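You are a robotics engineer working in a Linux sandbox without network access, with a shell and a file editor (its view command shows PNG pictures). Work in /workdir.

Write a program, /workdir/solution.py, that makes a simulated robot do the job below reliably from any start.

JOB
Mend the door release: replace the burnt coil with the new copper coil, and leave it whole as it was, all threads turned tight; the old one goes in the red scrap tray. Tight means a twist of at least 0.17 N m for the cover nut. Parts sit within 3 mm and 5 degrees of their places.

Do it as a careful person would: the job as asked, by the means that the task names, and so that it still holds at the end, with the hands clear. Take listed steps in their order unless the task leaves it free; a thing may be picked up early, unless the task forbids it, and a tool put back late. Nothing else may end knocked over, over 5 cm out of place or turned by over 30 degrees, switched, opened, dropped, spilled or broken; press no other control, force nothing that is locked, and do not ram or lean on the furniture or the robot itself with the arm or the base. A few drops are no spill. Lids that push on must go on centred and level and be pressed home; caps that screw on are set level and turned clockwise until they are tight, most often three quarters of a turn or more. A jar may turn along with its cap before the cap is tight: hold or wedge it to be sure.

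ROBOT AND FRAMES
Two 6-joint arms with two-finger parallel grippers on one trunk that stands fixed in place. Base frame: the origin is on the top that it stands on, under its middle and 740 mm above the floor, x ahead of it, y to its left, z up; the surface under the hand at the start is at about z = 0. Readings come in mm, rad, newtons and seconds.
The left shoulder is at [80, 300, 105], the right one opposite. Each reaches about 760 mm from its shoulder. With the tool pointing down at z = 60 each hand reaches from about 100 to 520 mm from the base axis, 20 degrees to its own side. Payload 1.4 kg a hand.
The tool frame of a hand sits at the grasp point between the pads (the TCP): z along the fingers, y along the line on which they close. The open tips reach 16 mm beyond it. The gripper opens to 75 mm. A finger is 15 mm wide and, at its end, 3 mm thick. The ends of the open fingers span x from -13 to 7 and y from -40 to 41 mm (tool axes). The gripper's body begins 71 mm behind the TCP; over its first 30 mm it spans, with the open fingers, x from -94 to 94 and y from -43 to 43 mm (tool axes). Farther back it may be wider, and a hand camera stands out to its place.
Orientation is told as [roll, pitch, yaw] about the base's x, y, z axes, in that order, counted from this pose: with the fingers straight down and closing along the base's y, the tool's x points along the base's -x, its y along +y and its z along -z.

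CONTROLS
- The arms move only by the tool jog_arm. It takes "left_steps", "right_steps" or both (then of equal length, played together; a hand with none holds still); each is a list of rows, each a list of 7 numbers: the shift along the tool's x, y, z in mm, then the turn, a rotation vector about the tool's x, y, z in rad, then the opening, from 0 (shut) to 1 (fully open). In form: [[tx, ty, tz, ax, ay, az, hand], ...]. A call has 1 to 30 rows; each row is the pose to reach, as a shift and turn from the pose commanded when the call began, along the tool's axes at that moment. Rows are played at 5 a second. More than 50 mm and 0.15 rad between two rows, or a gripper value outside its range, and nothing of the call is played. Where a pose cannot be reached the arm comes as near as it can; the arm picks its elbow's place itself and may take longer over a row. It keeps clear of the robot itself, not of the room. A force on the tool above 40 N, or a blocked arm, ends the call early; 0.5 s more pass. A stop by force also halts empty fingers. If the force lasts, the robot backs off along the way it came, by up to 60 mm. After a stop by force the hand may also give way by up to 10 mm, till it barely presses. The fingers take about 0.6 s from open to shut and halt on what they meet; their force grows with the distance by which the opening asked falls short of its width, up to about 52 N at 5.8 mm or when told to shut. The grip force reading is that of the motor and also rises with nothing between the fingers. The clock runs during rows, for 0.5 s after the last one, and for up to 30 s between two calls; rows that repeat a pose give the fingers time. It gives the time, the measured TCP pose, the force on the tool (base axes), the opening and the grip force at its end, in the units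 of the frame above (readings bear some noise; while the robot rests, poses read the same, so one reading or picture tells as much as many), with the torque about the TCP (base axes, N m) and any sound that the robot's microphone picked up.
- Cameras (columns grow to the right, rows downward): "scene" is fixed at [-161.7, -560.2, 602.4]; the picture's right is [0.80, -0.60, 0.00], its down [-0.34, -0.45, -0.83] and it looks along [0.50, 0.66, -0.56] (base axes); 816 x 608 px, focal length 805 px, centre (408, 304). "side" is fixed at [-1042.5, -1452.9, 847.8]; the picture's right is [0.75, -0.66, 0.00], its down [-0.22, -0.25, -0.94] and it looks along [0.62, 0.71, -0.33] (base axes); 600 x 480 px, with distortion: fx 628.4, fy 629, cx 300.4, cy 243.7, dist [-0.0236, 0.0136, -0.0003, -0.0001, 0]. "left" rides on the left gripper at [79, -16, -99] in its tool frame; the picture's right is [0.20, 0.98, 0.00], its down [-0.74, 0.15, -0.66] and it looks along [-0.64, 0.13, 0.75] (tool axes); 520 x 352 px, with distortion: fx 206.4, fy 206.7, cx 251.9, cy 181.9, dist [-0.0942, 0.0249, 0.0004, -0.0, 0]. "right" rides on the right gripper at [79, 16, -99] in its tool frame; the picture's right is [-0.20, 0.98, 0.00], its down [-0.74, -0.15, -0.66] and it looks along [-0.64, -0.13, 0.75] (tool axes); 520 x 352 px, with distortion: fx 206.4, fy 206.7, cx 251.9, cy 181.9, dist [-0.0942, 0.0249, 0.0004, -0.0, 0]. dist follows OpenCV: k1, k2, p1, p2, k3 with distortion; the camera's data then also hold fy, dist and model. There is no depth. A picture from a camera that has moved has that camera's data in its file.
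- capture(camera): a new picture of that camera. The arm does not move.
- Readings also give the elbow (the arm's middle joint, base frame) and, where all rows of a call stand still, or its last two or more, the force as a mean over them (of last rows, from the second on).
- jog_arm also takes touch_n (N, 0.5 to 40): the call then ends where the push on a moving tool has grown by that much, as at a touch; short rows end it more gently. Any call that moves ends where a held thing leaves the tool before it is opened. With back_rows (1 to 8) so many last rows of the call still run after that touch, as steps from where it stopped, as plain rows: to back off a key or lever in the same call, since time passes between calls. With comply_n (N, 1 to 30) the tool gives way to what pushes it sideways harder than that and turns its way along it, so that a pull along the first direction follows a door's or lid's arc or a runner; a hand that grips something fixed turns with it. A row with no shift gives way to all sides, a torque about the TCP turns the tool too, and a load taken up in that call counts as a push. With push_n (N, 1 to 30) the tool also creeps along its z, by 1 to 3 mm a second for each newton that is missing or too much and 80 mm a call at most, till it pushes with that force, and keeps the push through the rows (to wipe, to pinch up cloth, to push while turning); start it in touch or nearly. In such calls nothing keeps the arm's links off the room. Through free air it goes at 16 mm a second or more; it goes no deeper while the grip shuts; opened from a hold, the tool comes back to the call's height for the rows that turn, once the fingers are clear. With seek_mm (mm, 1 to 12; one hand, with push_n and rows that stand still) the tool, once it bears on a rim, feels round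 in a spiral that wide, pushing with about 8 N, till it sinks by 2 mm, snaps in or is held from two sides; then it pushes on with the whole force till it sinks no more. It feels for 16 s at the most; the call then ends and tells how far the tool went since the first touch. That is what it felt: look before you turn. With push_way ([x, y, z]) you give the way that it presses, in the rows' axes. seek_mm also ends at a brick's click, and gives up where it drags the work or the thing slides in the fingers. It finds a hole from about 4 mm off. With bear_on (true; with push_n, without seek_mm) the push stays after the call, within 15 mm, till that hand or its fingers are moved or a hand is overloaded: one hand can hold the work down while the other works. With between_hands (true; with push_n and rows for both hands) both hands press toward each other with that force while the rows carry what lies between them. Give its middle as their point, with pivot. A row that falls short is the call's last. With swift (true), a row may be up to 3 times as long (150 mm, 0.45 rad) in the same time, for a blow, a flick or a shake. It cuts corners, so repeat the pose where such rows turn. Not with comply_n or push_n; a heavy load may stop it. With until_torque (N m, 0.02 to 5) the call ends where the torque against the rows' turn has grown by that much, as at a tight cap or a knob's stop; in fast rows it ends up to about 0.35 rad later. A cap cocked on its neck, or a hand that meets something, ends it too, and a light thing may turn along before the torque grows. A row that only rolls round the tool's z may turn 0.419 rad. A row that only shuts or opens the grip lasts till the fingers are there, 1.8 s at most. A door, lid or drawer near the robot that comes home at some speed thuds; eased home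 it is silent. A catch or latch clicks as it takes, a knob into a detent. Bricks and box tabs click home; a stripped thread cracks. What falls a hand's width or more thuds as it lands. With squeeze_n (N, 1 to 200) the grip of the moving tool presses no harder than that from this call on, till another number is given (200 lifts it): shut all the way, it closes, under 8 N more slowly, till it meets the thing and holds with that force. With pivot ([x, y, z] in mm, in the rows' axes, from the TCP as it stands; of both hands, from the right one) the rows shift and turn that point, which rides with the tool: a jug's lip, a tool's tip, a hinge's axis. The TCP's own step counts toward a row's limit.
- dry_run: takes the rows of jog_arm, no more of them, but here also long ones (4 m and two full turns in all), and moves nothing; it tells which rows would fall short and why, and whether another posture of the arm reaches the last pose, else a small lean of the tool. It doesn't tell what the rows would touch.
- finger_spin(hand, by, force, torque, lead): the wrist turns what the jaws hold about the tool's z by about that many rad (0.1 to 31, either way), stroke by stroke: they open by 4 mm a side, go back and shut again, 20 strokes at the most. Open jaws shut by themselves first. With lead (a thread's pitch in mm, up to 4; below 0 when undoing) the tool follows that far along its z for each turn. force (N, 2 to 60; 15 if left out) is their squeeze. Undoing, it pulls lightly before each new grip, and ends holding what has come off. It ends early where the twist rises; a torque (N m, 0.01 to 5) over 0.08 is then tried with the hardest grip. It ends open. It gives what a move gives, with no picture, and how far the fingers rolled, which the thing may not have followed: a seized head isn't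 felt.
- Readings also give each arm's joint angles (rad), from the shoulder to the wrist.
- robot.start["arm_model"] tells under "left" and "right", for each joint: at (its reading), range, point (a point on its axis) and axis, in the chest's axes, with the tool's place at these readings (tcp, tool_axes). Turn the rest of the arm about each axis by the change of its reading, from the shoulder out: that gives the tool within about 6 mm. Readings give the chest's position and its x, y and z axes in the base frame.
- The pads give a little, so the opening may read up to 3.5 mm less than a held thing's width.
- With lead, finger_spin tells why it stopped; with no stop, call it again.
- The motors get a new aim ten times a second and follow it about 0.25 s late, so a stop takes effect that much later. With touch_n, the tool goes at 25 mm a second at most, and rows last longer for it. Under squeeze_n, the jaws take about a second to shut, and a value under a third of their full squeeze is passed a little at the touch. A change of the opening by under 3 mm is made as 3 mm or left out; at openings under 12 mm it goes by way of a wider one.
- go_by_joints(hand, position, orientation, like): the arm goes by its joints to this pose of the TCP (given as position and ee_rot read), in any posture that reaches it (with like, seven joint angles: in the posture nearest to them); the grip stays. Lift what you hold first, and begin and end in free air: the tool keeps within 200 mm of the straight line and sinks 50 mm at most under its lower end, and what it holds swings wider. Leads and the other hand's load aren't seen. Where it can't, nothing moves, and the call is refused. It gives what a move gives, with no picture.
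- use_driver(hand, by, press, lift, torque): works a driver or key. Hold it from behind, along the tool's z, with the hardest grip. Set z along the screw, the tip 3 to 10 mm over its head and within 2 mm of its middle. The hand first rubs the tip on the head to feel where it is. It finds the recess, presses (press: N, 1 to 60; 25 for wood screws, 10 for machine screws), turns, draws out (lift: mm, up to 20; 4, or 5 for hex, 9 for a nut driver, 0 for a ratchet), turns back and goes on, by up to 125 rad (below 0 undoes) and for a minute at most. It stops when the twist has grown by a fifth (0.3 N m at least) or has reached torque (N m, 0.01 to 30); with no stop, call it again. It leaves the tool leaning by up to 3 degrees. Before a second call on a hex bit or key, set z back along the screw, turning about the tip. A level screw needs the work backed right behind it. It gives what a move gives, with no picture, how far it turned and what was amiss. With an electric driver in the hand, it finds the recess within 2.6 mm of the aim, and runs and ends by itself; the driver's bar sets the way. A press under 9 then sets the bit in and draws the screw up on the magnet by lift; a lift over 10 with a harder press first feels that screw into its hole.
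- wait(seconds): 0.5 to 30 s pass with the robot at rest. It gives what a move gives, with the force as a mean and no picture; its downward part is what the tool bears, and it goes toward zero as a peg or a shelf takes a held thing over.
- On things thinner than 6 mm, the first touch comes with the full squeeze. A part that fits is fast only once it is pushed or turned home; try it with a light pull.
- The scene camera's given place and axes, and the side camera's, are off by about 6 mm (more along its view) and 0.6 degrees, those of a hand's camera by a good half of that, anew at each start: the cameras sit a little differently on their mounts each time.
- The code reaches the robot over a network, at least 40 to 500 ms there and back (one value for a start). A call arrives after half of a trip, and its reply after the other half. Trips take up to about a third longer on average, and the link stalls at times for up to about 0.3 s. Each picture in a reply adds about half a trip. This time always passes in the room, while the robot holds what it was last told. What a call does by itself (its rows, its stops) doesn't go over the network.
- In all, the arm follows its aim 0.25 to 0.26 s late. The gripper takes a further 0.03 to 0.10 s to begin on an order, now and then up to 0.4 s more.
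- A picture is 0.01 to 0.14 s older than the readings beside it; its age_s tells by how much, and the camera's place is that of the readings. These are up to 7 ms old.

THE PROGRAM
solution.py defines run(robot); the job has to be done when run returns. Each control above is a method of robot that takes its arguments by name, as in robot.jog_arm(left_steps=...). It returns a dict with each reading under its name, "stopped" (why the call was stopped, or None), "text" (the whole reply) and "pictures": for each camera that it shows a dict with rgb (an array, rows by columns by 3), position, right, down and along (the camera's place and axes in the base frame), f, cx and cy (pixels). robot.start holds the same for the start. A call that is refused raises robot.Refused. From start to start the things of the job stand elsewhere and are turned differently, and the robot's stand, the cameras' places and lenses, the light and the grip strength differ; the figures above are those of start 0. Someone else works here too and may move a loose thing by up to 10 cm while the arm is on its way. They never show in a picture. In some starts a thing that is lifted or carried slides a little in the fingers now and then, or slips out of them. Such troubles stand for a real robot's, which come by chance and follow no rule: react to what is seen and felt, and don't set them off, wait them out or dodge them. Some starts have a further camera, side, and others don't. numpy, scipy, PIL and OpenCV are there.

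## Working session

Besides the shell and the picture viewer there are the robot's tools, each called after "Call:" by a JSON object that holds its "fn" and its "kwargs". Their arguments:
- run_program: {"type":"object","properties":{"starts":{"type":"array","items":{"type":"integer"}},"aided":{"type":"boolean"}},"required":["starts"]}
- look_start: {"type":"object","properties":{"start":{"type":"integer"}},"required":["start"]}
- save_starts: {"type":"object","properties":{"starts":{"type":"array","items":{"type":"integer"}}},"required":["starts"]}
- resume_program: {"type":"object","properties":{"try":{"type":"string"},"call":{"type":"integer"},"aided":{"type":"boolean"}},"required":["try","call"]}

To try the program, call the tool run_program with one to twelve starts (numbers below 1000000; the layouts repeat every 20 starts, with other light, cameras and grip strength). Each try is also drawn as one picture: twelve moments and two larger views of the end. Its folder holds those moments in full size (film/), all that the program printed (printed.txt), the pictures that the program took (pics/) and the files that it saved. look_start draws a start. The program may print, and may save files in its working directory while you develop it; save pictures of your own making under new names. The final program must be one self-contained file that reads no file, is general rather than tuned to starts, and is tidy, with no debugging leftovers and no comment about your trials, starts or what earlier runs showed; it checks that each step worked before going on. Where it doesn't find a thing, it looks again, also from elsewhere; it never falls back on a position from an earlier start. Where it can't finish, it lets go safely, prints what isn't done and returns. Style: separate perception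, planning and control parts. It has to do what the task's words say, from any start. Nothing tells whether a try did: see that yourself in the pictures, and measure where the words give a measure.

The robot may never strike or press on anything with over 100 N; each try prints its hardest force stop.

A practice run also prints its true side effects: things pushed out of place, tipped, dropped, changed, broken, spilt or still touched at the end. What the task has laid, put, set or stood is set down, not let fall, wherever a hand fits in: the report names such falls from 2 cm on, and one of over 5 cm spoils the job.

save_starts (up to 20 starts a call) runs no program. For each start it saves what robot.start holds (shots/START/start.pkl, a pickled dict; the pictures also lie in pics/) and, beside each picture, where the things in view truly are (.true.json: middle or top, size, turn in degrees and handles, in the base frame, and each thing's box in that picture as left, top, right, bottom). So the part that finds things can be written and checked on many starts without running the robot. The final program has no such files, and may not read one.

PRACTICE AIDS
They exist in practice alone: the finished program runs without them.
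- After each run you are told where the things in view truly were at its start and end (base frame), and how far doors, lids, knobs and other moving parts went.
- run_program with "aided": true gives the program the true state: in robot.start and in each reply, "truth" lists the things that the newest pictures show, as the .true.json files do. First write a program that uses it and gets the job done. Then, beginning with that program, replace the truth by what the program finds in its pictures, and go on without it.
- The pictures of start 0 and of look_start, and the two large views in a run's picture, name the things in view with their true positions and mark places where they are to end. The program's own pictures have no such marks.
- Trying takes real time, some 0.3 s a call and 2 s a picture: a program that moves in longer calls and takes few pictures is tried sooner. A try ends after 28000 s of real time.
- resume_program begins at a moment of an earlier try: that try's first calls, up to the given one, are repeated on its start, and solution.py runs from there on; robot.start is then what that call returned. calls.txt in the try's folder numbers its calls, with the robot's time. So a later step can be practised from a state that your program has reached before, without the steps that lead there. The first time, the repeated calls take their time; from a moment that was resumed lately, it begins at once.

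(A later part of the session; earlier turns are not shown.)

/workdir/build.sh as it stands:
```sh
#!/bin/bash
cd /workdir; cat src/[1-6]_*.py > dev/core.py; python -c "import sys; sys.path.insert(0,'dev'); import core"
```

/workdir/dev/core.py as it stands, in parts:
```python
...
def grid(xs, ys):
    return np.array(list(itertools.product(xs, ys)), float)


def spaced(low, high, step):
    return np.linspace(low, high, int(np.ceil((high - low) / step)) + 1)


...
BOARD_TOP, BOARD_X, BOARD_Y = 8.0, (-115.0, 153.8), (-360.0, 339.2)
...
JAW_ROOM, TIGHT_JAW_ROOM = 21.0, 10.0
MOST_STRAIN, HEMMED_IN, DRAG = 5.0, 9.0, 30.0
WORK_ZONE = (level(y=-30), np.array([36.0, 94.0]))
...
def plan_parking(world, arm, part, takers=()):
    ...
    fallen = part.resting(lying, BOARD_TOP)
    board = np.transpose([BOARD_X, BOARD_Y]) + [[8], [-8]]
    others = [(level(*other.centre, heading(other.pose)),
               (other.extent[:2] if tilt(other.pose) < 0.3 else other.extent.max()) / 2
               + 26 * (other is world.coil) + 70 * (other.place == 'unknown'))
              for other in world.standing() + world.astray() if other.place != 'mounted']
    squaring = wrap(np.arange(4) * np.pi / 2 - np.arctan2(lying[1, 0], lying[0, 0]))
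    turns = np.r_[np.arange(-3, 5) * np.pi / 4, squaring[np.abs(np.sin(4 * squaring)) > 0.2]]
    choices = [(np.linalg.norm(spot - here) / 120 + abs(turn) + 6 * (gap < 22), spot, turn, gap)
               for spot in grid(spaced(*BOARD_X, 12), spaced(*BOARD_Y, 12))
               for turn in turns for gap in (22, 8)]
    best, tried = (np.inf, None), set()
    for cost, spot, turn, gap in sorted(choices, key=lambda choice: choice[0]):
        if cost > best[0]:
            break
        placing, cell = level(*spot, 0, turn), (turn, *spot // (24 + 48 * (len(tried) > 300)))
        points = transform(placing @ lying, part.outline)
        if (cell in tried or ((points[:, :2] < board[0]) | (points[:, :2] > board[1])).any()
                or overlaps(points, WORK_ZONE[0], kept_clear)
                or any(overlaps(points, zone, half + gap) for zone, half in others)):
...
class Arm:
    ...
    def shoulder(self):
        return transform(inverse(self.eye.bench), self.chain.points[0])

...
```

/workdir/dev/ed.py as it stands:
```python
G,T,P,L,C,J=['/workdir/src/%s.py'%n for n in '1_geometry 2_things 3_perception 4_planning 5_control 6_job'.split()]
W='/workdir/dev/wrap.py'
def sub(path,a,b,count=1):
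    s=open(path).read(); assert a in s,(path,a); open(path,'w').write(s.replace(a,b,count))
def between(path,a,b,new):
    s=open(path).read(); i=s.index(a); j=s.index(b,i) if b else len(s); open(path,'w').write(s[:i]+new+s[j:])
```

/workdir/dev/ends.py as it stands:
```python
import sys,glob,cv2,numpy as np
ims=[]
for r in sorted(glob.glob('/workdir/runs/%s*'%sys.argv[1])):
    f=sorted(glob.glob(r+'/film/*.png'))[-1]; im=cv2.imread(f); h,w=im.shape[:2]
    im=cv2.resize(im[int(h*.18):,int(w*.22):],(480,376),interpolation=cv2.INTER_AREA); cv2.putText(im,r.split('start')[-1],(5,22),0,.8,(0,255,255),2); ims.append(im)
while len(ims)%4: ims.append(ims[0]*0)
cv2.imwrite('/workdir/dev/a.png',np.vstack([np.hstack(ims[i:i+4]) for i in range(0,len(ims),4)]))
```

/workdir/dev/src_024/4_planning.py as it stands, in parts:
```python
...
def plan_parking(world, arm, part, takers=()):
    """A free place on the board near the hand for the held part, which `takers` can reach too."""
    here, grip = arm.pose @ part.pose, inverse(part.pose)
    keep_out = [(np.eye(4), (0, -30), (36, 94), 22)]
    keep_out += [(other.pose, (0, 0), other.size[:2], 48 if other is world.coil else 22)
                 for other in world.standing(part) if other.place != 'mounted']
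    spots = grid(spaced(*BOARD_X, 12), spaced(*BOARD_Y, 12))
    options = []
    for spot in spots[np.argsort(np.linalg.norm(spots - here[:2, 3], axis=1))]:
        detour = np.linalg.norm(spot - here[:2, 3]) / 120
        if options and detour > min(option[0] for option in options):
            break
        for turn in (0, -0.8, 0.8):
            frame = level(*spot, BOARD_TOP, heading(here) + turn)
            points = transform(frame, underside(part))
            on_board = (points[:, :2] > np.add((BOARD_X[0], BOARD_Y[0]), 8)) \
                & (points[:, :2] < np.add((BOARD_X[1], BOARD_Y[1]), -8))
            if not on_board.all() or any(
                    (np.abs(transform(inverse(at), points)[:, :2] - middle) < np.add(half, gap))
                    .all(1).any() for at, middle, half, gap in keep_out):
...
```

```bash
cd /workdir && PYTHONPATH=dev python3 - <<'E'
from ed import *
sub(L,'''    choices = [(np.linalg.norm(spot - here) / 120 + abs(turn) + 6 * (gap < 22), spot, turn, gap)
               for spot in grid(spaced(*BOARD_X, 12), spaced(*BOARD_Y, 12))
               for turn in turns for gap in (22, 8)]
''','''    spots = grid(spaced(*BOARD_X, 12), spaced(*BOARD_Y, 12))
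    cramped = np.maximum(0, EASY_REACH - np.linalg.norm(spots - arm.shoulder[:2], axis=1))
    choices = [(cost + abs(turn) + 6 * (gap < 22), spot, turn, gap)
               for spot, cost in zip(spots, (np.linalg.norm(spots - here, axis=1) + cramped) / 120)
               for turn in turns for gap in (22, 8)]
''')
sub(L,"MOST_STRAIN, HEMMED_IN, DRAG = 5.0, 9.0, 30.0","MOST_STRAIN, HEMMED_IN, DRAG, EASY_REACH = 5.0, 9.0, 30.0, 260.0")
E
./build.sh; awk 'length>104' dev/core.py | wc -l; python3 dev/t92.py | sort -n
```

```text
0
 1 o(235  60) coil( 71 268) | A l(  83   31)   70 s0.2 | B l(  83  -28)   60 s0.2 | c l( 107  125)  -90 s0.1 | b l( -68   -4)  -90 s0.0 | fetch [0.1 0.1 0.2 0.1 0.1]
 2 o(235 110) coil( 41 272) | A l(  83   31)   75 s0.2 | B l(  83  -28)   65 s0.2 | c l(  95  125)  -90 s0.1 | b l( -68  -51)  -90 s0.0 | fetch [0.2 0.1 0.2 0.1 0.1]
 3 o(285  10) coil(116 191) | A l(  83   31)   68 s0.2 | B l(  83  -28)   62 s0.2 | c l(   1  149)  -90 s0.1 | b l( -68   -4)  -90 s0.0 | fetch [6.1 0.1 0.2 0.1 0.2]
 4 o(285  60) coil(117 152) | A l(  83   31)   76 s0.2 | B l(  83  -28)   68 s0.2 | c l(   1  149)  -90 s0.1 | b l( -68   -4)  -90 s0.0 | fetch [6.1 0.1 0.2 0.1 0.1]
 5 o(335  10) coil(117 183) | A l(  83   31)   72 s0.2 | B l(  83  -28)   62 s0.2 | c l(   1  149)  -90 s0.1 | b l( -68   -4)  -90 s0.0 | fetch [6.1 0.2 0.2 0.1 0.7]
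 7 o(285 -40) coil(-20 271) | A r( -79   31)  165 s0.2 | B r( -79  -28)  160 s0.2 | c r(  95    7)   90 s0.1 | b r( -68  114)   90 s0.0 | fetch [0.6 0.2 0.2 0.2 0.1]
 8 o(285  60) coil(-34 307) | A l(  83   31)   75 s0.2 | B l(  83  -28)   68 s0.2 | c l(  13  149)  -90 s0.1 | b l( -68   -4)  -90 s0.0 | fetch [0.2 0.1 0.2 0.1 0.1]
 9 o(335 -40) coil(105 267) | A r( -79   31)  158 s0.2 | B r( -79  -28)  151 s0.2 | c r(  95   -4)   90 s0.1 | b r( -68  114)   90 s0.1 | fetch [6.5 0.2 0.2 0.2 0.1]
10 o(335 110) coil(112 152) | A l(  83   31)   86 s0.2 | B l(  83  -28)   77 s0.2 | c l(  -9  149)  -90 s0.1 | b l( -68   -4)  -90 s0.1 | fetch [6.7 0.2 0.2 0.1 0.1]
11 o(285  60) coil( 43 306) | A l(  83   31)   77 s0.2 | B l(  83  -28)   67 s0.2 | c l(  13  149)  -90 s0.1 | b l( -68   -4)  -90 s0.1 | fetch [0.2 0.1 0.2 0.1 0.1]
12 o(235 -90) coil( 21 271) | A r( -79   -4)  174 s0.2 | B r(  83  102)  166 s0.2 | c r(  95    7)   90 s0.1 | b r( -68   78)   90 s0.0 | fetch [0.5 0.1 0.1 0.1 0.1]
13 o(335 -90) coil(117  78) | A r( -79   31)  157 s0.2 | B r( -79  -28)  148 s0.2 | c r(  95  -51)   90 s0.1 | b r( -68  114)   90 s0.0 | fetch [5.  0.2 0.2 0.2 0.1]
14 o(335  10) coil( 47 259) | A l(  83   31)   74 s0.2 | B r( -79  -28)  163 s0.2 | c r(  95  -75)   90 s0.1 | b r( -68   54)   90 s0.0 | fetch [0.6 0.3 0.3 0.6 0.2]
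15 o(285  60) coil( 58 291) | A l(  83   31)   76 s0.2 | B l(  83  -28)   69 s0.2 | c l(  13  149)  -90 s0.1 | b l( -68   -4)  -90 s0.1 | fetch [0.2 0.2 0.2 0.1 0.1]
16 o(335  10) coil(110 111) | A l(  83   19)   74 s0.2 | B r( -79  -28)  163 s0.2 | c r(  95  -87)   90 s0.1 | b r( -68   54)   90 s0.0 | fetch [6.5 0.3 0.3 0.6 0.2]
17 o(335  60) coil( 42 326) | A l(  83   31)   81 s0.2 | B l(  83  -28)   71 s0.2 | c l(   1  149)  -90 s0.1 | b l( -68   -4)  -90 s0.1 | fetch [0.2 0.2 0.2 0.1 0.3]
18 o(285  60) coil(-31 232) | A l(  83   31)   76 s0.2 | B l(  83  -28)   68 s0.2 | c l(  95  125)  -90 s0.1 | b l( -68   -4)  -90 s0.1 | fetch [0.1 0.1 0.2 0.1 0.1]
19 o(335  10) coil( -8 302) | A l(  83   31)   74 s0.2 | B r( -79  -28)  160 s0.2 | c r(  95  -75)   90 s0.1 | b l( -68   54)  -90 s0.1 | fetch [0.2 0.3 0.7 0.2 0.6]
```

```bash
cd /workdir && sed -i 's/5.0, 9.0, 30.0, 260.0/5.0, 9.0, 30.0, 220.0/' src/4_planning.py && ./build.sh; python3 dev/t92.py | sort -n | awk '$1==1||$1==2||$1==12||$1==8||$1==7||$1==4'; cp dev/core.py solution.py
```

```text
 1 o(235  60) coil( 71 268) | A l(  83   31)   70 s0.2 | B l(  83  -28)   60 s0.2 | c l( 107  125)  -90 s0.1 | b l( -68   -4)  -90 s0.0 | fetch [0.1 0.1 0.2 0.1 0.1]
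 2 o(235 110) coil( 41 272) | A l(  83   31)   75 s0.2 | B l(  83  -28)   65 s0.2 | c l(  95  125)  -90 s0.1 | b l( -68  -16)  -90 s0.0 | fetch [0.2 0.1 0.2 0.1 0.1]
 4 o(285  60) coil(117 152) | A l(  83   31)   76 s0.2 | B l(  83  -28)   68 s0.2 | c l(   1  149)  -90 s0.1 | b l( -68   -4)  -90 s0.0 | fetch [6.1 0.1 0.2 0.1 0.1]
 7 o(285 -40) coil(-20 271) | A r( -79   31)  165 s0.2 | B r( -79  -28)  160 s0.2 | c r(  95    7)   90 s0.1 | b r( -68  114)   90 s0.0 | fetch [0.6 0.2 0.2 0.2 0.1]
 8 o(285  60) coil(-34 307) | A l(  83   31)   75 s0.2 | B l(  83  -28)   68 s0.2 | c l(   1  149)  -90 s0.1 | b l( -68   -4)  -90 s0.0 | fetch [0.2 0.1 0.2 0.1 0.1]
12 o(235 -90) coil( 21 271) | A r( -79   -4)  174 s0.2 | B r( -79  -63)  166 s0.2 | c r(  95    7)   90 s0.1 | b r( -68   78)   90 s0.0 | fetch [0.5 0.1 0.1 0.1 0.1]
```

Call:
{"fn": "run_program", "kwargs": {"starts": [441,442,443,444,445,448,450,451,452,455,457,440]}}

```text
start 441: the program ran to its end; ended at 1358 s after 527 calls; force stops 0; side effects: none; picture: runs/047_start441/film.png
truly, at the start (base frame, mm): copper coil middle [306.0, 328.0, 22.0], turned 24.0 degrees; release cover middle [235.0, 60.0, 41.0], turned -90.0 degrees; cover nut middle [235.0, 92.0, 70.0], turned -90.0 degrees; cover nut middle [235.0, 28.0, 70.0], turned -90.0 degrees; red scrap tray top [255.0, -215.0, 12.0], turned -90.0 degrees; yellow duster middle [517.0, -372.0, 21.0], its own corners [[602.0, -328.0, 1.0], [563.0, -416.0, 1.0], [567.0, -401.0, 3.0], [461.0, -282.0, 1.0]], 22% lying open; red scrap tray middle [255.0, -215.0, 22.0], turned -90.0 degrees; release leaflet middle [502.0, 103.0, 133.0], turned -90.0 degrees; orange t-shirt middle [517.0, 483.0, 44.0], its own corners (two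 of the hem, then the upper outer ends) [[423.0, 475.0, 4.0], [527.0, 502.0, 2.0], [436.0, 354.0, 12.0], [448.0, 542.0, 1.0]], the middle of its top edge [627.0, 451.0, 4.0], 12% lying open; repair board middle [255.0, 50.0, 8.0], turned -90.0 degrees; release body middle [235.0, 30.0, 40.0], turned -90.0 degrees
truly, at the end (base frame, mm): copper coil middle [235.0, 60.0, 34.0], turned -90.0 degrees; release cover middle [234.0, 61.0, 41.0], turned -90.0 degrees; cover nut middle [235.0, 92.0, 70.0], turned 66.0 degrees; cover nut middle [235.0, 28.0, 70.0], turned 21.0 degrees; burnt coil middle [253.0, -216.0, 26.0], turned -180.0 degrees; red scrap tray top [255.0, -215.0, 12.0], turned -90.0 degrees; red scrap tray middle [255.0, -215.0, 22.0], turned -90.0 degrees; yellow duster middle [517.0, -372.0, 21.0], its own corners [[602.0, -328.0, 1.0], [563.0, -416.0, 1.0], [567.0, -401.0, 3.0], [461.0, -282.0, 1.0]], 22% lying open; repair board middle [255.0, 50.0, 8.0], turned -90.0 degrees; orange t-shirt middle [517.0, 483.0, 44.0], its own corners (two of the hem, then the upper outer ends) [[423.0, 475.0, 4.0], [527.0, 502.0, 2.0], [436.0, 354.0, 12.0], [448.0, 542.0, 1.0]], the middle of its top edge [627.0, 451.0, 4.0], 12% lying open; release leaflet middle [502.0, 103.0, 133.0], turned -90.0 degrees; release body middle [235.0, 30.0, 40.0], turned -90.0 degrees
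Done: find the release from the left.
Done: find the release from the right.
Done: find the scrap tray.
Done: find the new coil.
Done: take a cover nut off.
Done: take a cover nut off.
Done: take the cover off.
Done: take the retainer bar off.
Done: put the burnt coil in the scrap tray.
Trying again: the new coil is not where it was.
Done: fit the new coil.
Done: fit the retainer bar.
Done: fit the cover.
Done: screw a cover nut on tight.
Done: screw a cover nut on tight.
Done: see that the burnt coil is still in the tray.

start 442: the program ran to its end; ended at 1492 s after 566 calls; force stops 0; side effects: none; picture: runs/047_start442/film.png
truly, at the start (base frame, mm): copper coil middle [276.0, 381.0, 22.0], turned 120.0 degrees; release cover middle [235.0, 110.0, 41.0], turned -90.0 degrees; cover nut middle [235.0, 142.0, 70.0], turned -90.0 degrees; cover nut middle [235.0, 78.0, 70.0], turned -90.0 degrees; red scrap tray top [255.0, -165.0, 12.0], turned -90.0 degrees; yellow duster middle [517.0, -322.0, 21.0], its own corners [[602.0, -278.0, 1.0], [563.0, -366.0, 1.0], [567.0, -351.0, 3.0], [461.0, -232.0, 1.0]], 22% lying open; red scrap tray middle [255.0, -165.0, 22.0], turned -90.0 degrees; release leaflet middle [525.0, 67.0, 133.0], turned -88.0 degrees; repair board middle [255.0, 100.0, 8.0], turned -90.0 degrees; orange t-shirt middle [517.0, 533.0, 44.0], its own corners (two of the hem, then the upper outer ends) [[423.0, 525.0, 4.0], [527.0, 552.0, 2.0], [436.0, 404.0, 12.0], [448.0, 592.0, 1.0]], the middle of its top edge [627.0, 501.0, 4.0], 12% lying open; release body middle [235.0, 80.0, 40.0], turned -90.0 degrees
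truly, at the end (base frame, mm): copper coil middle [235.0, 110.0, 34.0], turned 90.0 degrees; release cover middle [234.0, 111.0, 41.0], turned -90.0 degrees; cover nut middle [235.0, 142.0, 70.0], turned -82.0 degrees; cover nut middle [235.0, 78.0, 70.0], turned 75.0 degrees; burnt coil middle [253.0, -165.0, 26.0], turned -180.0 degrees; red scrap tray top [255.0, -165.0, 12.0], turned -90.0 degrees; red scrap tray middle [255.0, -165.0, 22.0], turned -90.0 degrees; repair board middle [255.0, 100.0, 8.0], turned -90.0 degrees; yellow duster middle [517.0, -322.0, 21.0], its own corners [[602.0, -278.0, 1.0], [563.0, -366.0, 1.0], [567.0, -351.0, 3.0], [461.0, -232.0, 1.0]], 22% lying open; release body middle [235.0, 80.0, 40.0], turned -90.0 degrees; orange t-shirt middle [517.0, 533.0, 44.0], its own corners (two of the hem, then the upper outer ends) [[423.0, 525.0, 4.0], [527.0, 552.0, 2.0], [436.0, 404.0, 12.0], [448.0, 592.0, 1.0]], the middle of its top edge [627.0, 501.0, 4.0], 12% lying open; release leaflet middle [525.0, 67.0, 133.0], turned -88.0 degrees
Done: find the release from the left.
Done: find the release from the right.
Done: find the scrap tray.
Done: find the new coil.
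Done: take a cover nut off.
Done: take a cover nut off.
Done: take the cover off.
Done: take the retainer bar off.
Trying again: the burnt coil slipped out of the left hand.
Trying again: the burnt coil is not where it was.
Done: put the burnt coil in the scrap tray.
Done: fit the new coil.
Done: fit the retainer bar.
Done: fit the cover.
Done: screw a cover nut on tight.
Done: screw a cover nut on tight.
Done: see that the burnt coil is still in the tray.

start 443: the program ran to its end; ended at 1462 s after 575 calls; force stops 0; side effects: none; picture: runs/047_start443/film.png
truly, at the start (base frame, mm): copper coil middle [400.0, 200.0, 22.0], turned 166.0 degrees; release cover middle [285.0, 10.0, 41.0], turned -90.0 degrees; cover nut middle [285.0, 42.0, 70.0], turned -90.0 degrees; cover nut middle [285.0, -22.0, 70.0], turned -90.0 degrees; red scrap tray top [305.0, -265.0, 12.0], turned -90.0 degrees; red scrap tray middle [305.0, -265.0, 22.0], turned -90.0 degrees; yellow duster middle [567.0, -422.0, 21.0], its own corners [[652.0, -378.0, 1.0], [613.0, -466.0, 1.0], [617.0, -451.0, 3.0], [511.0, -332.0, 1.0]], 22% lying open; orange t-shirt middle [567.0, 433.0, 44.0], its own corners (two of the hem, then the upper outer ends) [[473.0, 425.0, 4.0], [577.0, 452.0, 2.0], [486.0, 304.0, 12.0], [498.0, 492.0, 1.0]], the middle of its top edge [677.0, 401.0, 4.0], 12% lying open; release body middle [285.0, -20.0, 40.0], turned -90.0 degrees; release leaflet middle [581.0, -42.0, 133.0], turned -90.0 degrees; repair board middle [305.0, 0.0, 8.0], turned -90.0 degrees
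truly, at the end (base frame, mm): copper coil middle [285.0, 10.0, 34.0], turned 90.0 degrees; release cover middle [285.0, 10.0, 41.0], turned -90.0 degrees; cover nut middle [285.0, 42.0, 70.0], turned 35.0 degrees; cover nut middle [285.0, -22.0, 70.0], turned 47.0 degrees; burnt coil middle [303.0, -266.0, 26.0], turned -180.0 degrees; red scrap tray top [305.0, -265.0, 12.0], turned -90.0 degrees; red scrap tray middle [305.0, -265.0, 22.0], turned -90.0 degrees; release body middle [285.0, -20.0, 40.0], turned -90.0 degrees; orange t-shirt middle [567.0, 433.0, 44.0], its own corners (two of the hem, then the upper outer ends) [[473.0, 425.0, 4.0], [577.0, 452.0, 2.0], [486.0, 304.0, 12.0], [498.0, 492.0, 1.0]], the middle of its top edge [677.0, 401.0, 4.0], 12% lying open; yellow duster middle [567.0, -422.0, 21.0], its own corners [[652.0, -378.0, 1.0], [613.0, -466.0, 1.0], [617.0, -451.0, 3.0], [511.0, -332.0, 1.0]], 22% lying open; repair board middle [305.0, 0.0, 8.0], turned -90.0 degrees; release leaflet middle [581.0, -42.0, 133.0], turned -90.0 degrees
Done: find the release from the left.
Done: find the release from the right.
Done: find the scrap tray.
Done: find the new coil.
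Done: take a cover nut off.
Done: take a cover nut off.
Done: take the cover off.
Done: take the retainer bar off.
Done: put the burnt coil in the scrap tray.
Done: fit the new coil.
Done: fit the retainer bar.
Trying again: the cover has slid in the fingers.
Done: fit the cover.
Done: screw a cover nut on tight.
Done: screw a cover nut on tight.
Done: see that the burnt coil is still in the tray.

start 444: the program ran to its end; ended at 1505 s after 583 calls; force stops 0; side effects: none; picture: runs/047_start444/film.png
truly, at the start (base frame, mm): copper coil middle [402.0, 213.0, 22.0], turned 16.0 degrees; release cover middle [285.0, 60.0, 41.0], turned -90.0 degrees; cover nut middle [285.0, 92.0, 70.0], turned -90.0 degrees; cover nut middle [285.0, 28.0, 70.0], turned -90.0 degrees; red scrap tray top [305.0, -215.0, 12.0], turned -90.0 degrees; red scrap tray middle [305.0, -215.0, 22.0], turned -90.0 degrees; yellow duster middle [567.0, -372.0, 21.0], its own corners [[652.0, -328.0, 1.0], [613.0, -416.0, 1.0], [617.0, -401.0, 3.0], [511.0, -282.0, 1.0]], 22% lying open; release leaflet middle [560.0, 101.0, 133.0], turned -89.0 degrees; orange t-shirt middle [567.0, 483.0, 44.0], its own corners (two of the hem, then the upper outer ends) [[473.0, 475.0, 4.0], [577.0, 502.0, 2.0], [486.0, 354.0, 12.0], [498.0, 542.0, 1.0]], the middle of its top edge [677.0, 451.0, 4.0], 12% lying open; repair board middle [305.0, 50.0, 8.0], turned -90.0 degrees; release body middle [285.0, 30.0, 40.0], turned -90.0 degrees
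truly, at the end (base frame, mm): copper coil middle [285.0, 61.0, 34.0], turned -90.0 degrees; release cover middle [286.0, 61.0, 41.0], turned -91.0 degrees; cover nut middle [285.0, 92.0, 70.0], turned 129.0 degrees; cover nut middle [285.0, 28.0, 70.0], turned 49.0 degrees; burnt coil middle [303.0, -215.0, 26.0], turned -179.0 degrees; red scrap tray top [305.0, -215.0, 12.0], turned -90.0 degrees; red scrap tray middle [305.0, -215.0, 22.0], turned -90.0 degrees; repair board middle [305.0, 50.0, 8.0], turned -90.0 degrees; yellow duster middle [567.0, -372.0, 21.0], its own corners [[652.0, -328.0, 1.0], [613.0, -416.0, 1.0], [617.0, -401.0, 3.0], [511.0, -282.0, 1.0]], 22% lying open; release body middle [285.0, 30.0, 40.0], turned -90.0 degrees; orange t-shirt middle [567.0, 483.0, 44.0], its own corners (two of the hem, then the upper outer ends) [[473.0, 475.0, 4.0], [577.0, 502.0, 2.0], [486.0, 354.0, 12.0], [498.0, 542.0, 1.0]], the middle of its top edge [677.0, 451.0, 4.0], 12% lying open; release leaflet middle [560.0, 101.0, 133.0], turned -89.0 degrees
Done: find the release from the left.
Done: find the release from the right.
Done: find the scrap tray.
Done: find the new coil.
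Done: take a cover nut off.
Done: take a cover nut off.
Trying again: the cover slipped out of the left hand.
Done: take the cover off.
Done: take the retainer bar off.
Done: put the burnt coil in the scrap tray.
Done: fit the new coil.
Done: fit the retainer bar.
Done: fit the cover.
Done: screw a cover nut on tight.
Done: screw a cover nut on tight.
Done: see that the burnt coil is still in the tray.

start 445: the program ran to its end; ended at 1313 s after 554 calls; force stops 0; side effects: none; picture: runs/047_start445/film.png
truly, at the start (base frame, mm): copper coil middle [452.0, 192.0, 22.0], turned -179.0 degrees; release cover middle [335.0, 10.0, 41.0], turned -90.0 degrees; cover nut middle [335.0, 42.0, 70.0], turned -90.0 degrees; cover nut middle [335.0, -22.0, 70.0], turned -90.0 degrees; red scrap tray top [355.0, -265.0, 12.0], turned -90.0 degrees; red scrap tray middle [355.0, -265.0, 22.0], turned -90.0 degrees; orange t-shirt middle [617.0, 433.0, 44.0], its own corners (two of the hem, then the upper outer ends) [[523.0, 425.0, 4.0], [627.0, 452.0, 2.0], [536.0, 304.0, 12.0], [548.0, 492.0, 1.0]], the middle of its top edge [727.0, 401.0, 4.0], 12% lying open; yellow duster middle [617.0, -422.0, 21.0], its own corners [[702.0, -378.0, 1.0], [663.0, -466.0, 1.0], [667.0, -451.0, 3.0], [561.0, -332.0, 1.0]], 22% lying open; release body middle [335.0, -20.0, 40.0], turned -90.0 degrees; repair board middle [355.0, 0.0, 8.0], turned -90.0 degrees; release leaflet middle [626.0, 48.0, 133.0], turned -88.0 degrees; brown postal box lid middle [555.0, -415.0, -193.0], turned to 0.0 degrees (shut 90.0, open 0.0)
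truly, at the end (base frame, mm): copper coil middle [335.0, 10.0, 34.0], turned 90.0 degrees; release cover middle [334.0, 10.0, 41.0], turned -90.0 degrees; cover nut middle [335.0, 42.0, 70.0], turned 8.0 degrees; cover nut middle [335.0, -22.0, 70.0], turned -18.0 degrees; burnt coil middle [355.0, -264.0, 26.0], turned -180.0 degrees; red scrap tray top [355.0, -265.0, 12.0], turned -90.0 degrees; red scrap tray middle [355.0, -265.0, 22.0], turned -90.0 degrees; release body middle [335.0, -20.0, 40.0], turned -90.0 degrees; repair board middle [355.0, 0.0, 8.0], turned -90.0 degrees; orange t-shirt middle [617.0, 433.0, 44.0], its own corners (two of the hem, then the upper outer ends) [[523.0, 425.0, 4.0], [627.0, 452.0, 2.0], [536.0, 304.0, 12.0], [548.0, 492.0, 1.0]], the middle of its top edge [727.0, 401.0, 4.0], 12% lying open; yellow duster middle [617.0, -422.0, 21.0], its own corners [[702.0, -378.0, 1.0], [663.0, -466.0, 1.0], [667.0, -451.0, 3.0], [561.0, -332.0, 1.0]], 22% lying open
truly, parts that move: brown postal box lid turns from 90 (shut) to 0 (open) degrees: 0 at the start, 0 to 0 on the way, 0 at the end
Done: find the release from the left.
Done: find the release from the right.
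Done: find the scrap tray.
Done: find the new coil.
Done: take a cover nut off.
Done: take a cover nut off.
Done: take the cover off.
Done: take the retainer bar off.
Done: put the burnt coil in the scrap tray.
Done: fit the new coil.
Done: fit the retainer bar.
Done: fit the cover.
Done: screw a cover nut on tight.
Done: screw a cover nut on tight.
Done: see that the burnt coil is still in the tray.

start 448: the program ran to its end; ended at 1344 s after 538 calls; force stops 0; side effects: none; picture: runs/047_start448/film.png
truly, at the start (base frame, mm): copper coil middle [250.0, 366.0, 22.0], turned 122.0 degrees; release cover middle [285.0, 60.0, 41.0], turned -90.0 degrees; cover nut middle [285.0, 92.0, 70.0], turned -90.0 degrees; cover nut middle [285.0, 28.0, 70.0], turned -90.0 degrees; red scrap tray top [305.0, -215.0, 12.0], turned -90.0 degrees; red scrap tray middle [305.0, -215.0, 22.0], turned -90.0 degrees; yellow duster middle [567.0, -372.0, 21.0], its own corners [[652.0, -328.0, 1.0], [613.0, -416.0, 1.0], [617.0, -401.0, 3.0], [511.0, -282.0, 1.0]], 22% lying open; orange t-shirt middle [567.0, 483.0, 44.0], its own corners (two of the hem, then the upper outer ends) [[473.0, 475.0, 4.0], [577.0, 502.0, 2.0], [486.0, 354.0, 12.0], [498.0, 542.0, 1.0]], the middle of its top edge [677.0, 451.0, 4.0], 12% lying open; release leaflet middle [575.0, 77.0, 133.0], turned -93.0 degrees; repair board middle [305.0, 50.0, 8.0], turned -90.0 degrees; release body middle [285.0, 30.0, 40.0], turned -90.0 degrees; brown postal box right back ear middle [404.0, -480.0, -193.0], turned to 0.0 degrees (shut 90.0, open 0.0); brown postal box right lid wing middle [508.0, -470.0, -193.0], turned to 0.0 degrees (shut 90.0, open 0.0)
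truly, at the end (base frame, mm): copper coil middle [285.0, 61.0, 34.0], turned 90.0 degrees; release cover middle [286.0, 60.0, 41.0], turned -90.0 degrees; cover nut middle [285.0, 92.0, 70.0], turned 97.0 degrees; cover nut middle [285.0, 28.0, 70.0], turned 45.0 degrees; burnt coil middle [303.0, -215.0, 26.0], turned -180.0 degrees; red scrap tray top [305.0, -215.0, 12.0], turned -90.0 degrees; red scrap tray middle [305.0, -215.0, 22.0], turned -90.0 degrees; repair board middle [305.0, 50.0, 8.0], turned -90.0 degrees; yellow duster middle [567.0, -372.0, 21.0], its own corners [[652.0, -328.0, 1.0], [613.0, -416.0, 1.0], [617.0, -401.0, 3.0], [511.0, -282.0, 1.0]], 22% lying open; release body middle [285.0, 30.0, 40.0], turned -90.0 degrees; orange t-shirt middle [567.0, 483.0, 44.0], its own corners (two of the hem, then the upper outer ends) [[473.0, 475.0, 4.0], [577.0, 502.0, 2.0], [486.0, 354.0, 12.0], [498.0, 542.0, 1.0]], the middle of its top edge [677.0, 451.0, 4.0], 12% lying open; brown postal box right back ear middle [404.0, -480.0, -193.0], turned to 0.0 degrees (shut 90.0, open 0.0); release leaflet middle [575.0, 77.0, 133.0], turned -93.0 degrees; brown postal box right lid wing middle [508.0, -470.0, -193.0], turned to 0.0 degrees (shut 90.0, open 0.0)
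truly, parts that move: brown postal box right back ear turns from 90 (shut) to 0 (open) degrees: 0 at the start, 0 to 0 on the way, 0 at the end; brown postal box right lid wing turns from 90 (shut) to 0 (open) degrees: 0 at the start, 0 to 0 on the way, 0 at the end
Done: find the release from the left.
Done: find the release from the right.
Done: find the scrap tray.
Done: find the new coil.
Done: take a cover nut off.
Done: take a cover nut off.
Done: take the cover off.
Done: take the retainer bar off.
Done: put the burnt coil in the scrap tray.
Done: fit the new coil.
Done: fit the retainer bar.
Done: fit the cover.
Done: screw a cover nut on tight.
Done: screw a cover nut on tight.
Done: see that the burnt coil is still in the tray.

start 450: the program ran to its end; ended at 1441 s after 555 calls; force stops 0; side effects: none; picture: runs/047_start450/film.png
truly, at the start (base frame, mm): copper coil middle [447.0, 262.0, 22.0], turned -38.0 degrees; release cover middle [335.0, 110.0, 41.0], turned -90.0 degrees; cover nut middle [335.0, 142.0, 70.0], turned -90.0 degrees; cover nut middle [335.0, 78.0, 70.0], turned -90.0 degrees; red scrap tray top [355.0, -165.0, 12.0], turned -90.0 degrees; red scrap tray middle [355.0, -165.0, 22.0], turned -90.0 degrees; repair board middle [355.0, 100.0, 8.0], turned -90.0 degrees; yellow duster middle [617.0, -322.0, 21.0], its own corners [[702.0, -278.0, 1.0], [663.0, -366.0, 1.0], [667.0, -351.0, 3.0], [561.0, -232.0, 1.0]], 22% lying open; release body middle [335.0, 80.0, 40.0], turned -90.0 degrees; release leaflet middle [619.0, 60.0, 133.0], turned -91.0 degrees; orange t-shirt middle [617.0, 533.0, 44.0], its own corners (two of the hem, then the upper outer ends) [[523.0, 525.0, 4.0], [627.0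, 552.0, 2.0], [536.0, 404.0, 12.0], [548.0, 592.0, 1.0]], the middle of its top edge [727.0, 501.0, 4.0], 12% lying open
truly, at the end (base frame, mm): copper coil middle [335.0, 110.0, 34.0], turned -90.0 degrees; release cover middle [334.0, 109.0, 41.0], turned -90.0 degrees; cover nut middle [335.0, 142.0, 70.0], turned 109.0 degrees; cover nut middle [335.0, 78.0, 70.0], turned 125.0 degrees; burnt coil middle [354.0, -166.0, 26.0], turned -179.0 degrees; red scrap tray top [355.0, -165.0, 12.0], turned -90.0 degrees; red scrap tray middle [355.0, -165.0, 22.0], turned -90.0 degrees; repair board middle [355.0, 100.0, 8.0], turned -90.0 degrees; release body middle [335.0, 80.0, 40.0], turned -90.0 degrees; yellow duster middle [617.0, -322.0, 21.0], its own corners [[702.0, -278.0, 1.0], [663.0, -366.0, 1.0], [667.0, -351.0, 3.0], [561.0, -232.0, 1.0]], 22% lying open; orange t-shirt middle [617.0, 533.0, 44.0], its own corners (two of the hem, then the upper outer ends) [[523.0, 525.0, 4.0], [627.0, 552.0, 2.0], [536.0, 404.0, 12.0], [548.0, 592.0, 1.0]], the middle of its top edge [727.0, 501.0, 4.0], 12% lying open; release leaflet middle [619.0, 60.0, 133.0], turned -91.0 degrees
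Done: find the release from the left.
Done: find the release from the right.
Done: find the scrap tray.
Done: find the new coil.
Done: take a cover nut off.
Done: take a cover nut off.
Done: take the cover off.
Done: take the retainer bar off.
Done: put the burnt coil in the scrap tray.
Done: fit the new coil.
Done: fit the retainer bar.
Done: fit the cover.
Done: screw a cover nut on tight.
Done: screw a cover nut on tight.
Done: see that the burnt coil is still in the tray.

start 451: the program ran to its end; ended at 1392 s after 560 calls; force stops 0; side effects: none; picture: runs/047_start451/film.png
truly, at the start (base frame, mm): copper coil middle [329.0, 367.0, 22.0], turned 131.0 degrees; release cover middle [285.0, 60.0, 41.0], turned -90.0 degrees; cover nut middle [285.0, 92.0, 70.0], turned -90.0 degrees; cover nut middle [285.0, 28.0, 70.0], turned -90.0 degrees; red scrap tray middle [305.0, -215.0, 22.0], turned -90.0 degrees; yellow duster middle [567.0, -372.0, 21.0], its own corners [[652.0, -328.0, 1.0], [613.0, -416.0, 1.0], [617.0, -401.0, 3.0], [511.0, -282.0, 1.0]], 22% lying open; orange t-shirt middle [567.0, 483.0, 44.0], its own corners (two of the hem, then the upper outer ends) [[473.0, 475.0, 4.0], [577.0, 502.0, 2.0], [486.0, 354.0, 12.0], [498.0, 542.0, 1.0]], the middle of its top edge [677.0, 451.0, 4.0], 12% lying open; repair board middle [305.0, 50.0, 8.0], turned -90.0 degrees; release leaflet middle [565.0, 34.0, 133.0], turned -90.0 degrees; release body middle [285.0, 30.0, 40.0], turned -90.0 degrees; brown postal box lid middle [505.0, -365.0, -193.0], turned to 0.0 degrees (shut 90.0, open 0.0); brown postal box right lid wing middle [508.0, -470.0, -193.0], turned to 0.0 degrees (shut 90.0, open 0.0)
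truly, at the end (base frame, mm): copper coil middle [286.0, 60.0, 34.0], turned 90.0 degrees; release cover middle [286.0, 61.0, 41.0], turned -91.0 degrees; cover nut middle [285.0, 92.0, 70.0], turned 130.0 degrees; cover nut middle [285.0, 28.0, 70.0], turned 11.0 degrees; burnt coil middle [305.0, -215.0, 26.0], turned -180.0 degrees; red scrap tray top [305.0, -215.0, 12.0], turned -90.0 degrees; red scrap tray middle [305.0, -215.0, 22.0], turned -90.0 degrees; repair board middle [305.0, 50.0, 8.0], turned -90.0 degrees; release body middle [285.0, 30.0, 40.0], turned -90.0 degrees; yellow duster middle [567.0, -372.0, 21.0], its own corners [[652.0, -328.0, 1.0], [613.0, -416.0, 1.0], [617.0, -401.0, 3.0], [511.0, -282.0, 1.0]], 22% lying open; orange t-shirt middle [567.0, 483.0, 44.0], its own corners (two of the hem, then the upper outer ends) [[473.0, 475.0, 4.0], [577.0, 502.0, 2.0], [486.0, 354.0, 12.0], [498.0, 542.0, 1.0]], the middle of its top edge [677.0, 451.0, 4.0], 12% lying open; release leaflet middle [565.0, 34.0, 133.0], turned -90.0 degrees; brown postal box lid middle [505.0, -365.0, -193.0], turned to 0.0 degrees (shut 90.0, open 0.0)
truly, parts that move: brown postal box lid turns from 90 (shut) to 0 (open) degrees: 0 at the start, 0 to 0 on the way, 0 at the end; brown postal box right lid wing turns from 90 (shut) to 0 (open) degrees: 0 at the start, 0 to 0 on the way, 0 at the end
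Done: find the release from the left.
Done: find the release from the right.
Done: find the scrap tray.
Done: find the new coil.
Done: take a cover nut off.
Done: take a cover nut off.
Trying again: the cover slipped out of the left hand.
Done: take the cover off.
Done: take the retainer bar off.
Done: put the burnt coil in the scrap tray.
Trying again: the new coil is not where it was.
Done: fit the new coil.
Done: fit the retainer bar.
Done: fit the cover.
Done: screw a cover nut on tight.
Done: screw a cover nut on tight.
Done: see that the burnt coil is still in the tray.

start 452: the program ran to its end; ended at 1273 s after 513 calls; force stops 0; side effects: none; picture: runs/047_start452/film.png
truly, at the start (base frame, mm): copper coil middle [258.0, 182.0, 22.0], turned -66.0 degrees; release cover middle [235.0, -90.0, 41.0], turned -90.0 degrees; cover nut middle [235.0, -58.0, 70.0], turned -90.0 degrees; cover nut middle [235.0, -122.0, 70.0], turned -90.0 degrees; red scrap tray top [255.0, -365.0, 12.0], turned -90.0 degrees; orange t-shirt middle [516.0, 333.0, 43.0], its own corners (two of the hem, then the upper outer ends) [[423.0, 325.0, 3.0], [527.0, 352.0, 2.0], [437.0, 204.0, 12.0], [448.0, 392.0, 1.0]], the middle of its top edge [627.0, 301.0, 4.0], 12% lying open; red scrap tray middle [255.0, -365.0, 22.0], turned -90.0 degrees; release leaflet middle [523.0, -86.0, 133.0], turned -89.0 degrees; release body middle [235.0, -120.0, 40.0], turned -90.0 degrees; repair board middle [255.0, -100.0, 8.0], turned -90.0 degrees; yellow duster middle [517.0, -522.0, 21.0], its own corners [[602.0, -478.0, 1.0], [563.0, -566.0, 1.0], [567.0, -551.0, 3.0], [461.0, -432.0, 1.0]], 22% lying open
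truly, at the end (base frame, mm): copper coil middle [235.0, -90.0, 34.0], turned -90.0 degrees; coil retainer middle [235.0, -90.0, 53.0], turned -90.0 degrees; release cover middle [235.0, -91.0, 41.0], turned -90.0 degrees; cover nut middle [235.0, -58.0, 70.0], turned 99.0 degrees; cover nut middle [235.0, -122.0, 70.0], turned 95.0 degrees; burnt coil middle [254.0, -365.0, 26.0], turned -180.0 degrees; red scrap tray top [255.0, -365.0, 12.0], turned -90.0 degrees; red scrap tray middle [255.0, -365.0, 22.0], turned -90.0 degrees; release body middle [235.0, -120.0, 40.0], turned -90.0 degrees; orange t-shirt middle [516.0, 333.0, 43.0], its own corners (two of the hem, then the upper outer ends) [[423.0, 325.0, 3.0], [527.0, 352.0, 2.0], [437.0, 204.0, 12.0], [448.0, 392.0, 1.0]], the middle of its top edge [627.0, 301.0, 4.0], 12% lying open; repair board middle [255.0, -100.0, 8.0], turned -90.0 degrees; yellow duster middle [517.0, -522.0, 21.0], its own corners [[602.0, -478.0, 1.0], [563.0, -566.0, 1.0], [567.0, -551.0, 3.0], [461.0, -432.0, 1.0]], 22% lying open; release leaflet middle [523.0, -86.0, 133.0], turned -89.0 degrees
Done: find the release from the left.
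Done: find the release from the right.
Done: find the scrap tray.
Done: find the new coil.
Done: take a cover nut off.
Done: take a cover nut off.
Done: take the cover off.
Done: take the retainer bar off.
Done: put the burnt coil in the scrap tray.
Done: fit the new coil.
Done: fit the retainer bar.
Done: fit the cover.
Done: screw a cover nut on tight.
Done: screw a cover nut on tight.
Done: see that the burnt coil is still in the tray.

start 455: the program ran to its end; ended at 1355 s after 524 calls; force stops 0; side effects: none; picture: runs/047_start455/film.png
truly, at the start (base frame, mm): copper coil middle [344.0, 352.0, 22.0], turned 146.0 degrees; release cover middle [285.0, 60.0, 41.0], turned -90.0 degrees; cover nut middle [285.0, 92.0, 70.0], turned -90.0 degrees; cover nut middle [285.0, 28.0, 70.0], turned -90.0 degrees; red scrap tray middle [305.0, -215.0, 22.0], turned -90.0 degrees; yellow duster middle [567.0, -372.0, 21.0], its own corners [[652.0, -328.0, 1.0], [613.0, -416.0, 1.0], [617.0, -401.0, 3.0], [511.0, -282.0, 1.0]], 22% lying open; orange t-shirt middle [567.0, 483.0, 44.0], its own corners (two of the hem, then the upper outer ends) [[473.0, 475.0, 4.0], [577.0, 502.0, 2.0], [486.0, 354.0, 12.0], [498.0, 542.0, 1.0]], the middle of its top edge [677.0, 451.0, 4.0], 12% lying open; repair board middle [305.0, 50.0, 8.0], turned -90.0 degrees; release leaflet middle [564.0, 27.0, 133.0], turned -92.0 degrees; release body middle [285.0, 30.0, 40.0], turned -90.0 degrees
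truly, at the end (base frame, mm): copper coil middle [284.0, 60.0, 34.0], turned 90.0 degrees; release cover middle [284.0, 61.0, 41.0], turned -90.0 degrees; cover nut middle [285.0, 93.0, 70.0], turned 73.0 degrees; cover nut middle [285.0, 29.0, 70.0], turned 80.0 degrees; burnt coil middle [304.0, -216.0, 26.0], turned -180.0 degrees; red scrap tray top [305.0, -215.0, 12.0], turned -90.0 degrees; red scrap tray middle [305.0, -215.0, 22.0], turned -90.0 degrees; repair board middle [305.0, 50.0, 8.0], turned -90.0 degrees; yellow duster middle [567.0, -372.0, 21.0], its own corners [[652.0, -328.0, 1.0], [613.0, -416.0, 1.0], [617.0, -401.0, 3.0], [511.0, -282.0, 1.0]], 22% lying open; release body middle [285.0, 31.0, 40.0], turned -90.0 degrees; orange t-shirt middle [567.0, 483.0, 44.0], its own corners (two of the hem, then the upper outer ends) [[473.0, 475.0, 4.0], [577.0, 502.0, 2.0], [486.0, 354.0, 12.0], [498.0, 542.0, 1.0]], the middle of its top edge [677.0, 451.0, 4.0], 12% lying open; release leaflet middle [564.0, 27.0, 133.0], turned -92.0 degrees
Done: find the release from the left.
Done: find the release from the right.
Done: find the scrap tray.
Done: find the new coil.
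Done: take a cover nut off.
Done: take a cover nut off.
Done: take the cover off.
Done: take the retainer bar off.
Done: put the burnt coil in the scrap tray.
Done: fit the new coil.
Done: fit the retainer bar.
Done: fit the cover.
Done: screw a cover nut on tight.
Done: screw a cover nut on tight.
Done: see that the burnt coil is still in the tray.

start 457: the program ran to its end; ended at 1481 s after 627 calls; force stops 0; side effects: none; picture: runs/047_start457/film.png
truly, at the start (base frame, mm): copper coil middle [377.0, 386.0, 22.0], turned 54.0 degrees; release cover middle [335.0, 60.0, 41.0], turned -90.0 degrees; cover nut middle [335.0, 92.0, 70.0], turned -90.0 degrees; cover nut middle [335.0, 28.0, 70.0], turned -90.0 degrees; red scrap tray top [355.0, -215.0, 12.0], turned -90.0 degrees; red scrap tray middle [355.0, -215.0, 22.0], turned -90.0 degrees; yellow duster middle [617.0, -372.0, 21.0], its own corners [[702.0, -328.0, 1.0], [663.0, -416.0, 1.0], [667.0, -401.0, 3.0], [561.0, -282.0, 1.0]], 22% lying open; repair board middle [355.0, 50.0, 8.0], turned -90.0 degrees; orange t-shirt middle [617.0, 483.0, 44.0], its own corners (two of the hem, then the upper outer ends) [[523.0, 475.0, 4.0], [627.0, 502.0, 2.0], [536.0, 354.0, 12.0], [548.0, 542.0, 1.0]], the middle of its top edge [727.0, 451.0, 4.0], 12% lying open; release leaflet middle [625.0, 82.0, 133.0], turned -92.0 degrees; release body middle [335.0, 30.0, 40.0], turned -90.0 degrees; controller kit board middle [570.0, 205.0, -186.0], turned -90.0 degrees
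truly, at the end (base frame, mm): copper coil middle [335.0, 60.0, 34.0], turned -91.0 degrees; release cover middle [336.0, 60.0, 41.0], turned -90.0 degrees; cover nut middle [335.0, 92.0, 70.0], turned 119.0 degrees; cover nut middle [335.0, 28.0, 70.0], turned -151.0 degrees; burnt coil middle [355.0, -213.0, 26.0], turned -179.0 degrees; red scrap tray top [355.0, -215.0, 12.0], turned -90.0 degrees; red scrap tray middle [355.0, -215.0, 22.0], turned -90.0 degrees; repair board middle [355.0, 50.0, 8.0], turned -90.0 degrees; release body middle [335.0, 30.0, 40.0], turned -90.0 degrees; yellow duster middle [617.0, -372.0, 21.0], its own corners [[702.0, -328.0, 1.0], [663.0, -416.0, 1.0], [667.0, -401.0, 3.0], [561.0, -282.0, 1.0]], 22% lying open; orange t-shirt middle [617.0, 483.0, 44.0], its own corners (two of the hem, then the upper outer ends) [[523.0, 475.0, 4.0], [627.0, 502.0, 2.0], [536.0, 354.0, 12.0], [548.0, 542.0, 1.0]], the middle of its top edge [727.0, 451.0, 4.0], 12% lying open; release leaflet middle [625.0, 82.0, 133.0], turned -92.0 degrees
Done: find the release from the left.
Done: find the release from the right.
Done: find the scrap tray.
Done: find the new coil.
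Done: take a cover nut off.
Done: take a cover nut off.
Done: take the cover off.
Done: take the retainer bar off.
Done: put the burnt coil in the scrap tray.
Done: fit the new coil.
Done: fit the retainer bar.
Done: fit the cover.
Done: screw a cover nut on tight.
Trying again: the cover nut is not where it was.
Trying again: the cover nut does not go in.
Done: screw a cover nut on tight.
Done: see that the burnt coil is still in the tray.

start 440: the program ran to its end; ended at 1546 s after 583 calls; force stops 0; side effects: none; picture: runs/047_start440/film.png
truly, at the start (base frame, mm): copper coil middle [308.0, 304.0, 22.0], turned 171.0 degrees; release cover middle [335.0, 10.0, 41.0], turned -90.0 degrees; cover nut middle [335.0, 42.0, 70.0], turned -90.0 degrees; cover nut middle [335.0, -22.0, 70.0], turned -90.0 degrees; red scrap tray top [355.0, -265.0, 12.0], turned -90.0 degrees; red scrap tray middle [355.0, -265.0, 22.0], turned -90.0 degrees; orange t-shirt middle [617.0, 433.0, 44.0], its own corners (two of the hem, then the upper outer ends) [[523.0, 425.0, 4.0], [627.0, 452.0, 2.0], [536.0, 304.0, 12.0], [548.0, 492.0, 1.0]], the middle of its top edge [727.0, 401.0, 4.0], 12% lying open; yellow duster middle [617.0, -422.0, 21.0], its own corners [[702.0, -378.0, 1.0], [663.0, -466.0, 1.0], [667.0, -451.0, 3.0], [561.0, -332.0, 1.0]], 22% lying open; release body middle [335.0, -20.0, 40.0], turned -90.0 degrees; repair board middle [355.0, 0.0, 8.0], turned -90.0 degrees; release leaflet middle [635.0, 37.0, 133.0], turned -90.0 degrees
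truly, at the end (base frame, mm): copper coil middle [335.0, 11.0, 34.0], turned 90.0 degrees; release cover middle [334.0, 10.0, 41.0], turned -90.0 degrees; cover nut middle [335.0, 42.0, 70.0], turned 6.0 degrees; cover nut middle [335.0, -22.0, 70.0], turned 22.0 degrees; burnt coil middle [354.0, -264.0, 26.0], turned -179.0 degrees; red scrap tray top [355.0, -265.0, 12.0], turned -90.0 degrees; red scrap tray middle [355.0, -265.0, 22.0], turned -90.0 degrees; release body middle [335.0, -20.0, 40.0], turned -90.0 degrees; repair board middle [355.0, 0.0, 8.0], turned -90.0 degrees; orange t-shirt middle [617.0, 433.0, 44.0], its own corners (two of the hem, then the upper outer ends) [[523.0, 425.0, 4.0], [627.0, 452.0, 2.0], [536.0, 304.0, 12.0], [548.0, 492.0, 1.0]], the middle of its top edge [727.0, 401.0, 4.0], 12% lying open; yellow duster middle [617.0, -422.0, 21.0], its own corners [[702.0, -378.0, 1.0], [663.0, -466.0, 1.0], [667.0, -451.0, 3.0], [561.0, -332.0, 1.0]], 22% lying open
Done: find the release from the left.
Done: find the release from the right.
Done: find the scrap tray.
Done: find the new coil.
Done: take a cover nut off.
Done: take a cover nut off.
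Done: take the cover off.
Done: take the retainer bar off.
Done: put the burnt coil in the scrap tray.
Trying again: the cover is not where it was.
Trying again: the new coil has slid in the fingers.
Done: fit the new coil.
Done: fit the retainer bar.
Done: fit the cover.
Done: screw a cover nut on tight.
Done: screw a cover nut on tight.
Done: see that the burnt coil is still in the tray.
```

```bash
cd /workdir && cp dev/core.py dev/core047.py && cp -r src dev/src_047 && python3 dev/ends.py 047; cat dev/solution_torque.py; tail -n1 runs/047_start457/calls.txt runs/047_start442/calls.txt; cat runs/028*/printed.txt | tail -30 | cut -c1-200
```

```text
import sys; sys.path.insert(0,'/workdir/dev')
import wrap, numpy as np
from wrap import core, S
def run(robot):
    last={}
    class R:
        start=robot.start; Refused=robot.Refused
        def __getattr__(s,n):
            def call(**k):
                d=getattr(robot,n)(**k); last.update(d); return d
            return call
    R.start=dict(robot.start); R.start['pictures']={s:robot.capture(camera=s)['pictures'][s] for s in ('left','right')}
    if 'arm_model' not in R.start:
        import pickle; R.start['arm_model']=pickle.load(open('/workdir/shots/0/start.pkl','rb'))['arm_model']
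    def after(job,r):
        for nut,key in zip(job.world.nuts,('nutA','nutB')):
            arm,low,high=core.plan_turning(job.arms,nut); job.use(arm); mid=(low+high)/2
            def yaw():
                job.look(arm); return wrap.truth_of(key,nut.centre)['yaw']
            mz=lambda: last[arm.side+'_ft_torque'][2]
            job.grip_nut(arm,nut,mid); y0=yaw(); m0=mz()
            st=job.turn_nut(arm,nut,-0.6,0.015,until_torque=0.17); m1=mz(); arm.let_go(); y1=yaw()
            print(key,arm.side,'tighten with 0.17: stopped',st,'nut yaw',y0,'->',y1,'Mz',m0,m1)
            job.grip_nut(arm,nut,mid); job.turn_nut(arm,nut,1.1,0.06); arm.let_go(); y2=yaw()
            job.grip_nut(arm,nut,high); out=[]
            for k in range(22):
                job.turn_nut(arm,nut,-0.07,0.07); m=mz(); out.append('%d:%.2f'%(core.wrap(np.radians(yaw()-y0))*57.3,m))
                if len(out)>6 and int(out[-1].split(':')[0])<-3: break
            print('  undone to',y2,'; again (deg from where it was left : Mz)',' '.join(out)); arm.let_go()
    wrap.run(R(),upto=2,after=after)
==> runs/047_start457/calls.txt <==
627 1480.6 s jog_arm

==> runs/047_start442/calls.txt <==
566 1491.6 s jog_arm
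nutA left tighten with 0.17: stopped True nut yaw -22.0 -> -30.0 Mz 0.07 0.02
  undone to 32.0 ; again (deg from where it was left : Mz) 50:0.11 47:0.12 43:0.10 40:0.13 36:0.13 33:0.13 29:0.15 26:0.08 23:0.14 20:0.09 17:0.16 14:0.21 11:0.29 9:0.25 7:0.28 5:0.30 3:0.35 2:0.37 0:
nutB left tighten with 0.17: stopped True nut yaw 21.0 -> 21.0 Mz 0.0 0.03
  undone to 84.0 ; again (deg from where it was left : Mz) 59:0.12 56:0.13 52:0.12 48:0.12 44:0.13 40:0.13 37:0.09 33:0.11 29:0.11 25:0.14 21:0.14 18:0.17 15:0.18 12:0.22 9:0.28 6:0.30 5:0.32 2:0.34 0
OK calls 147 looks 67 t 1760.9 real 472
```

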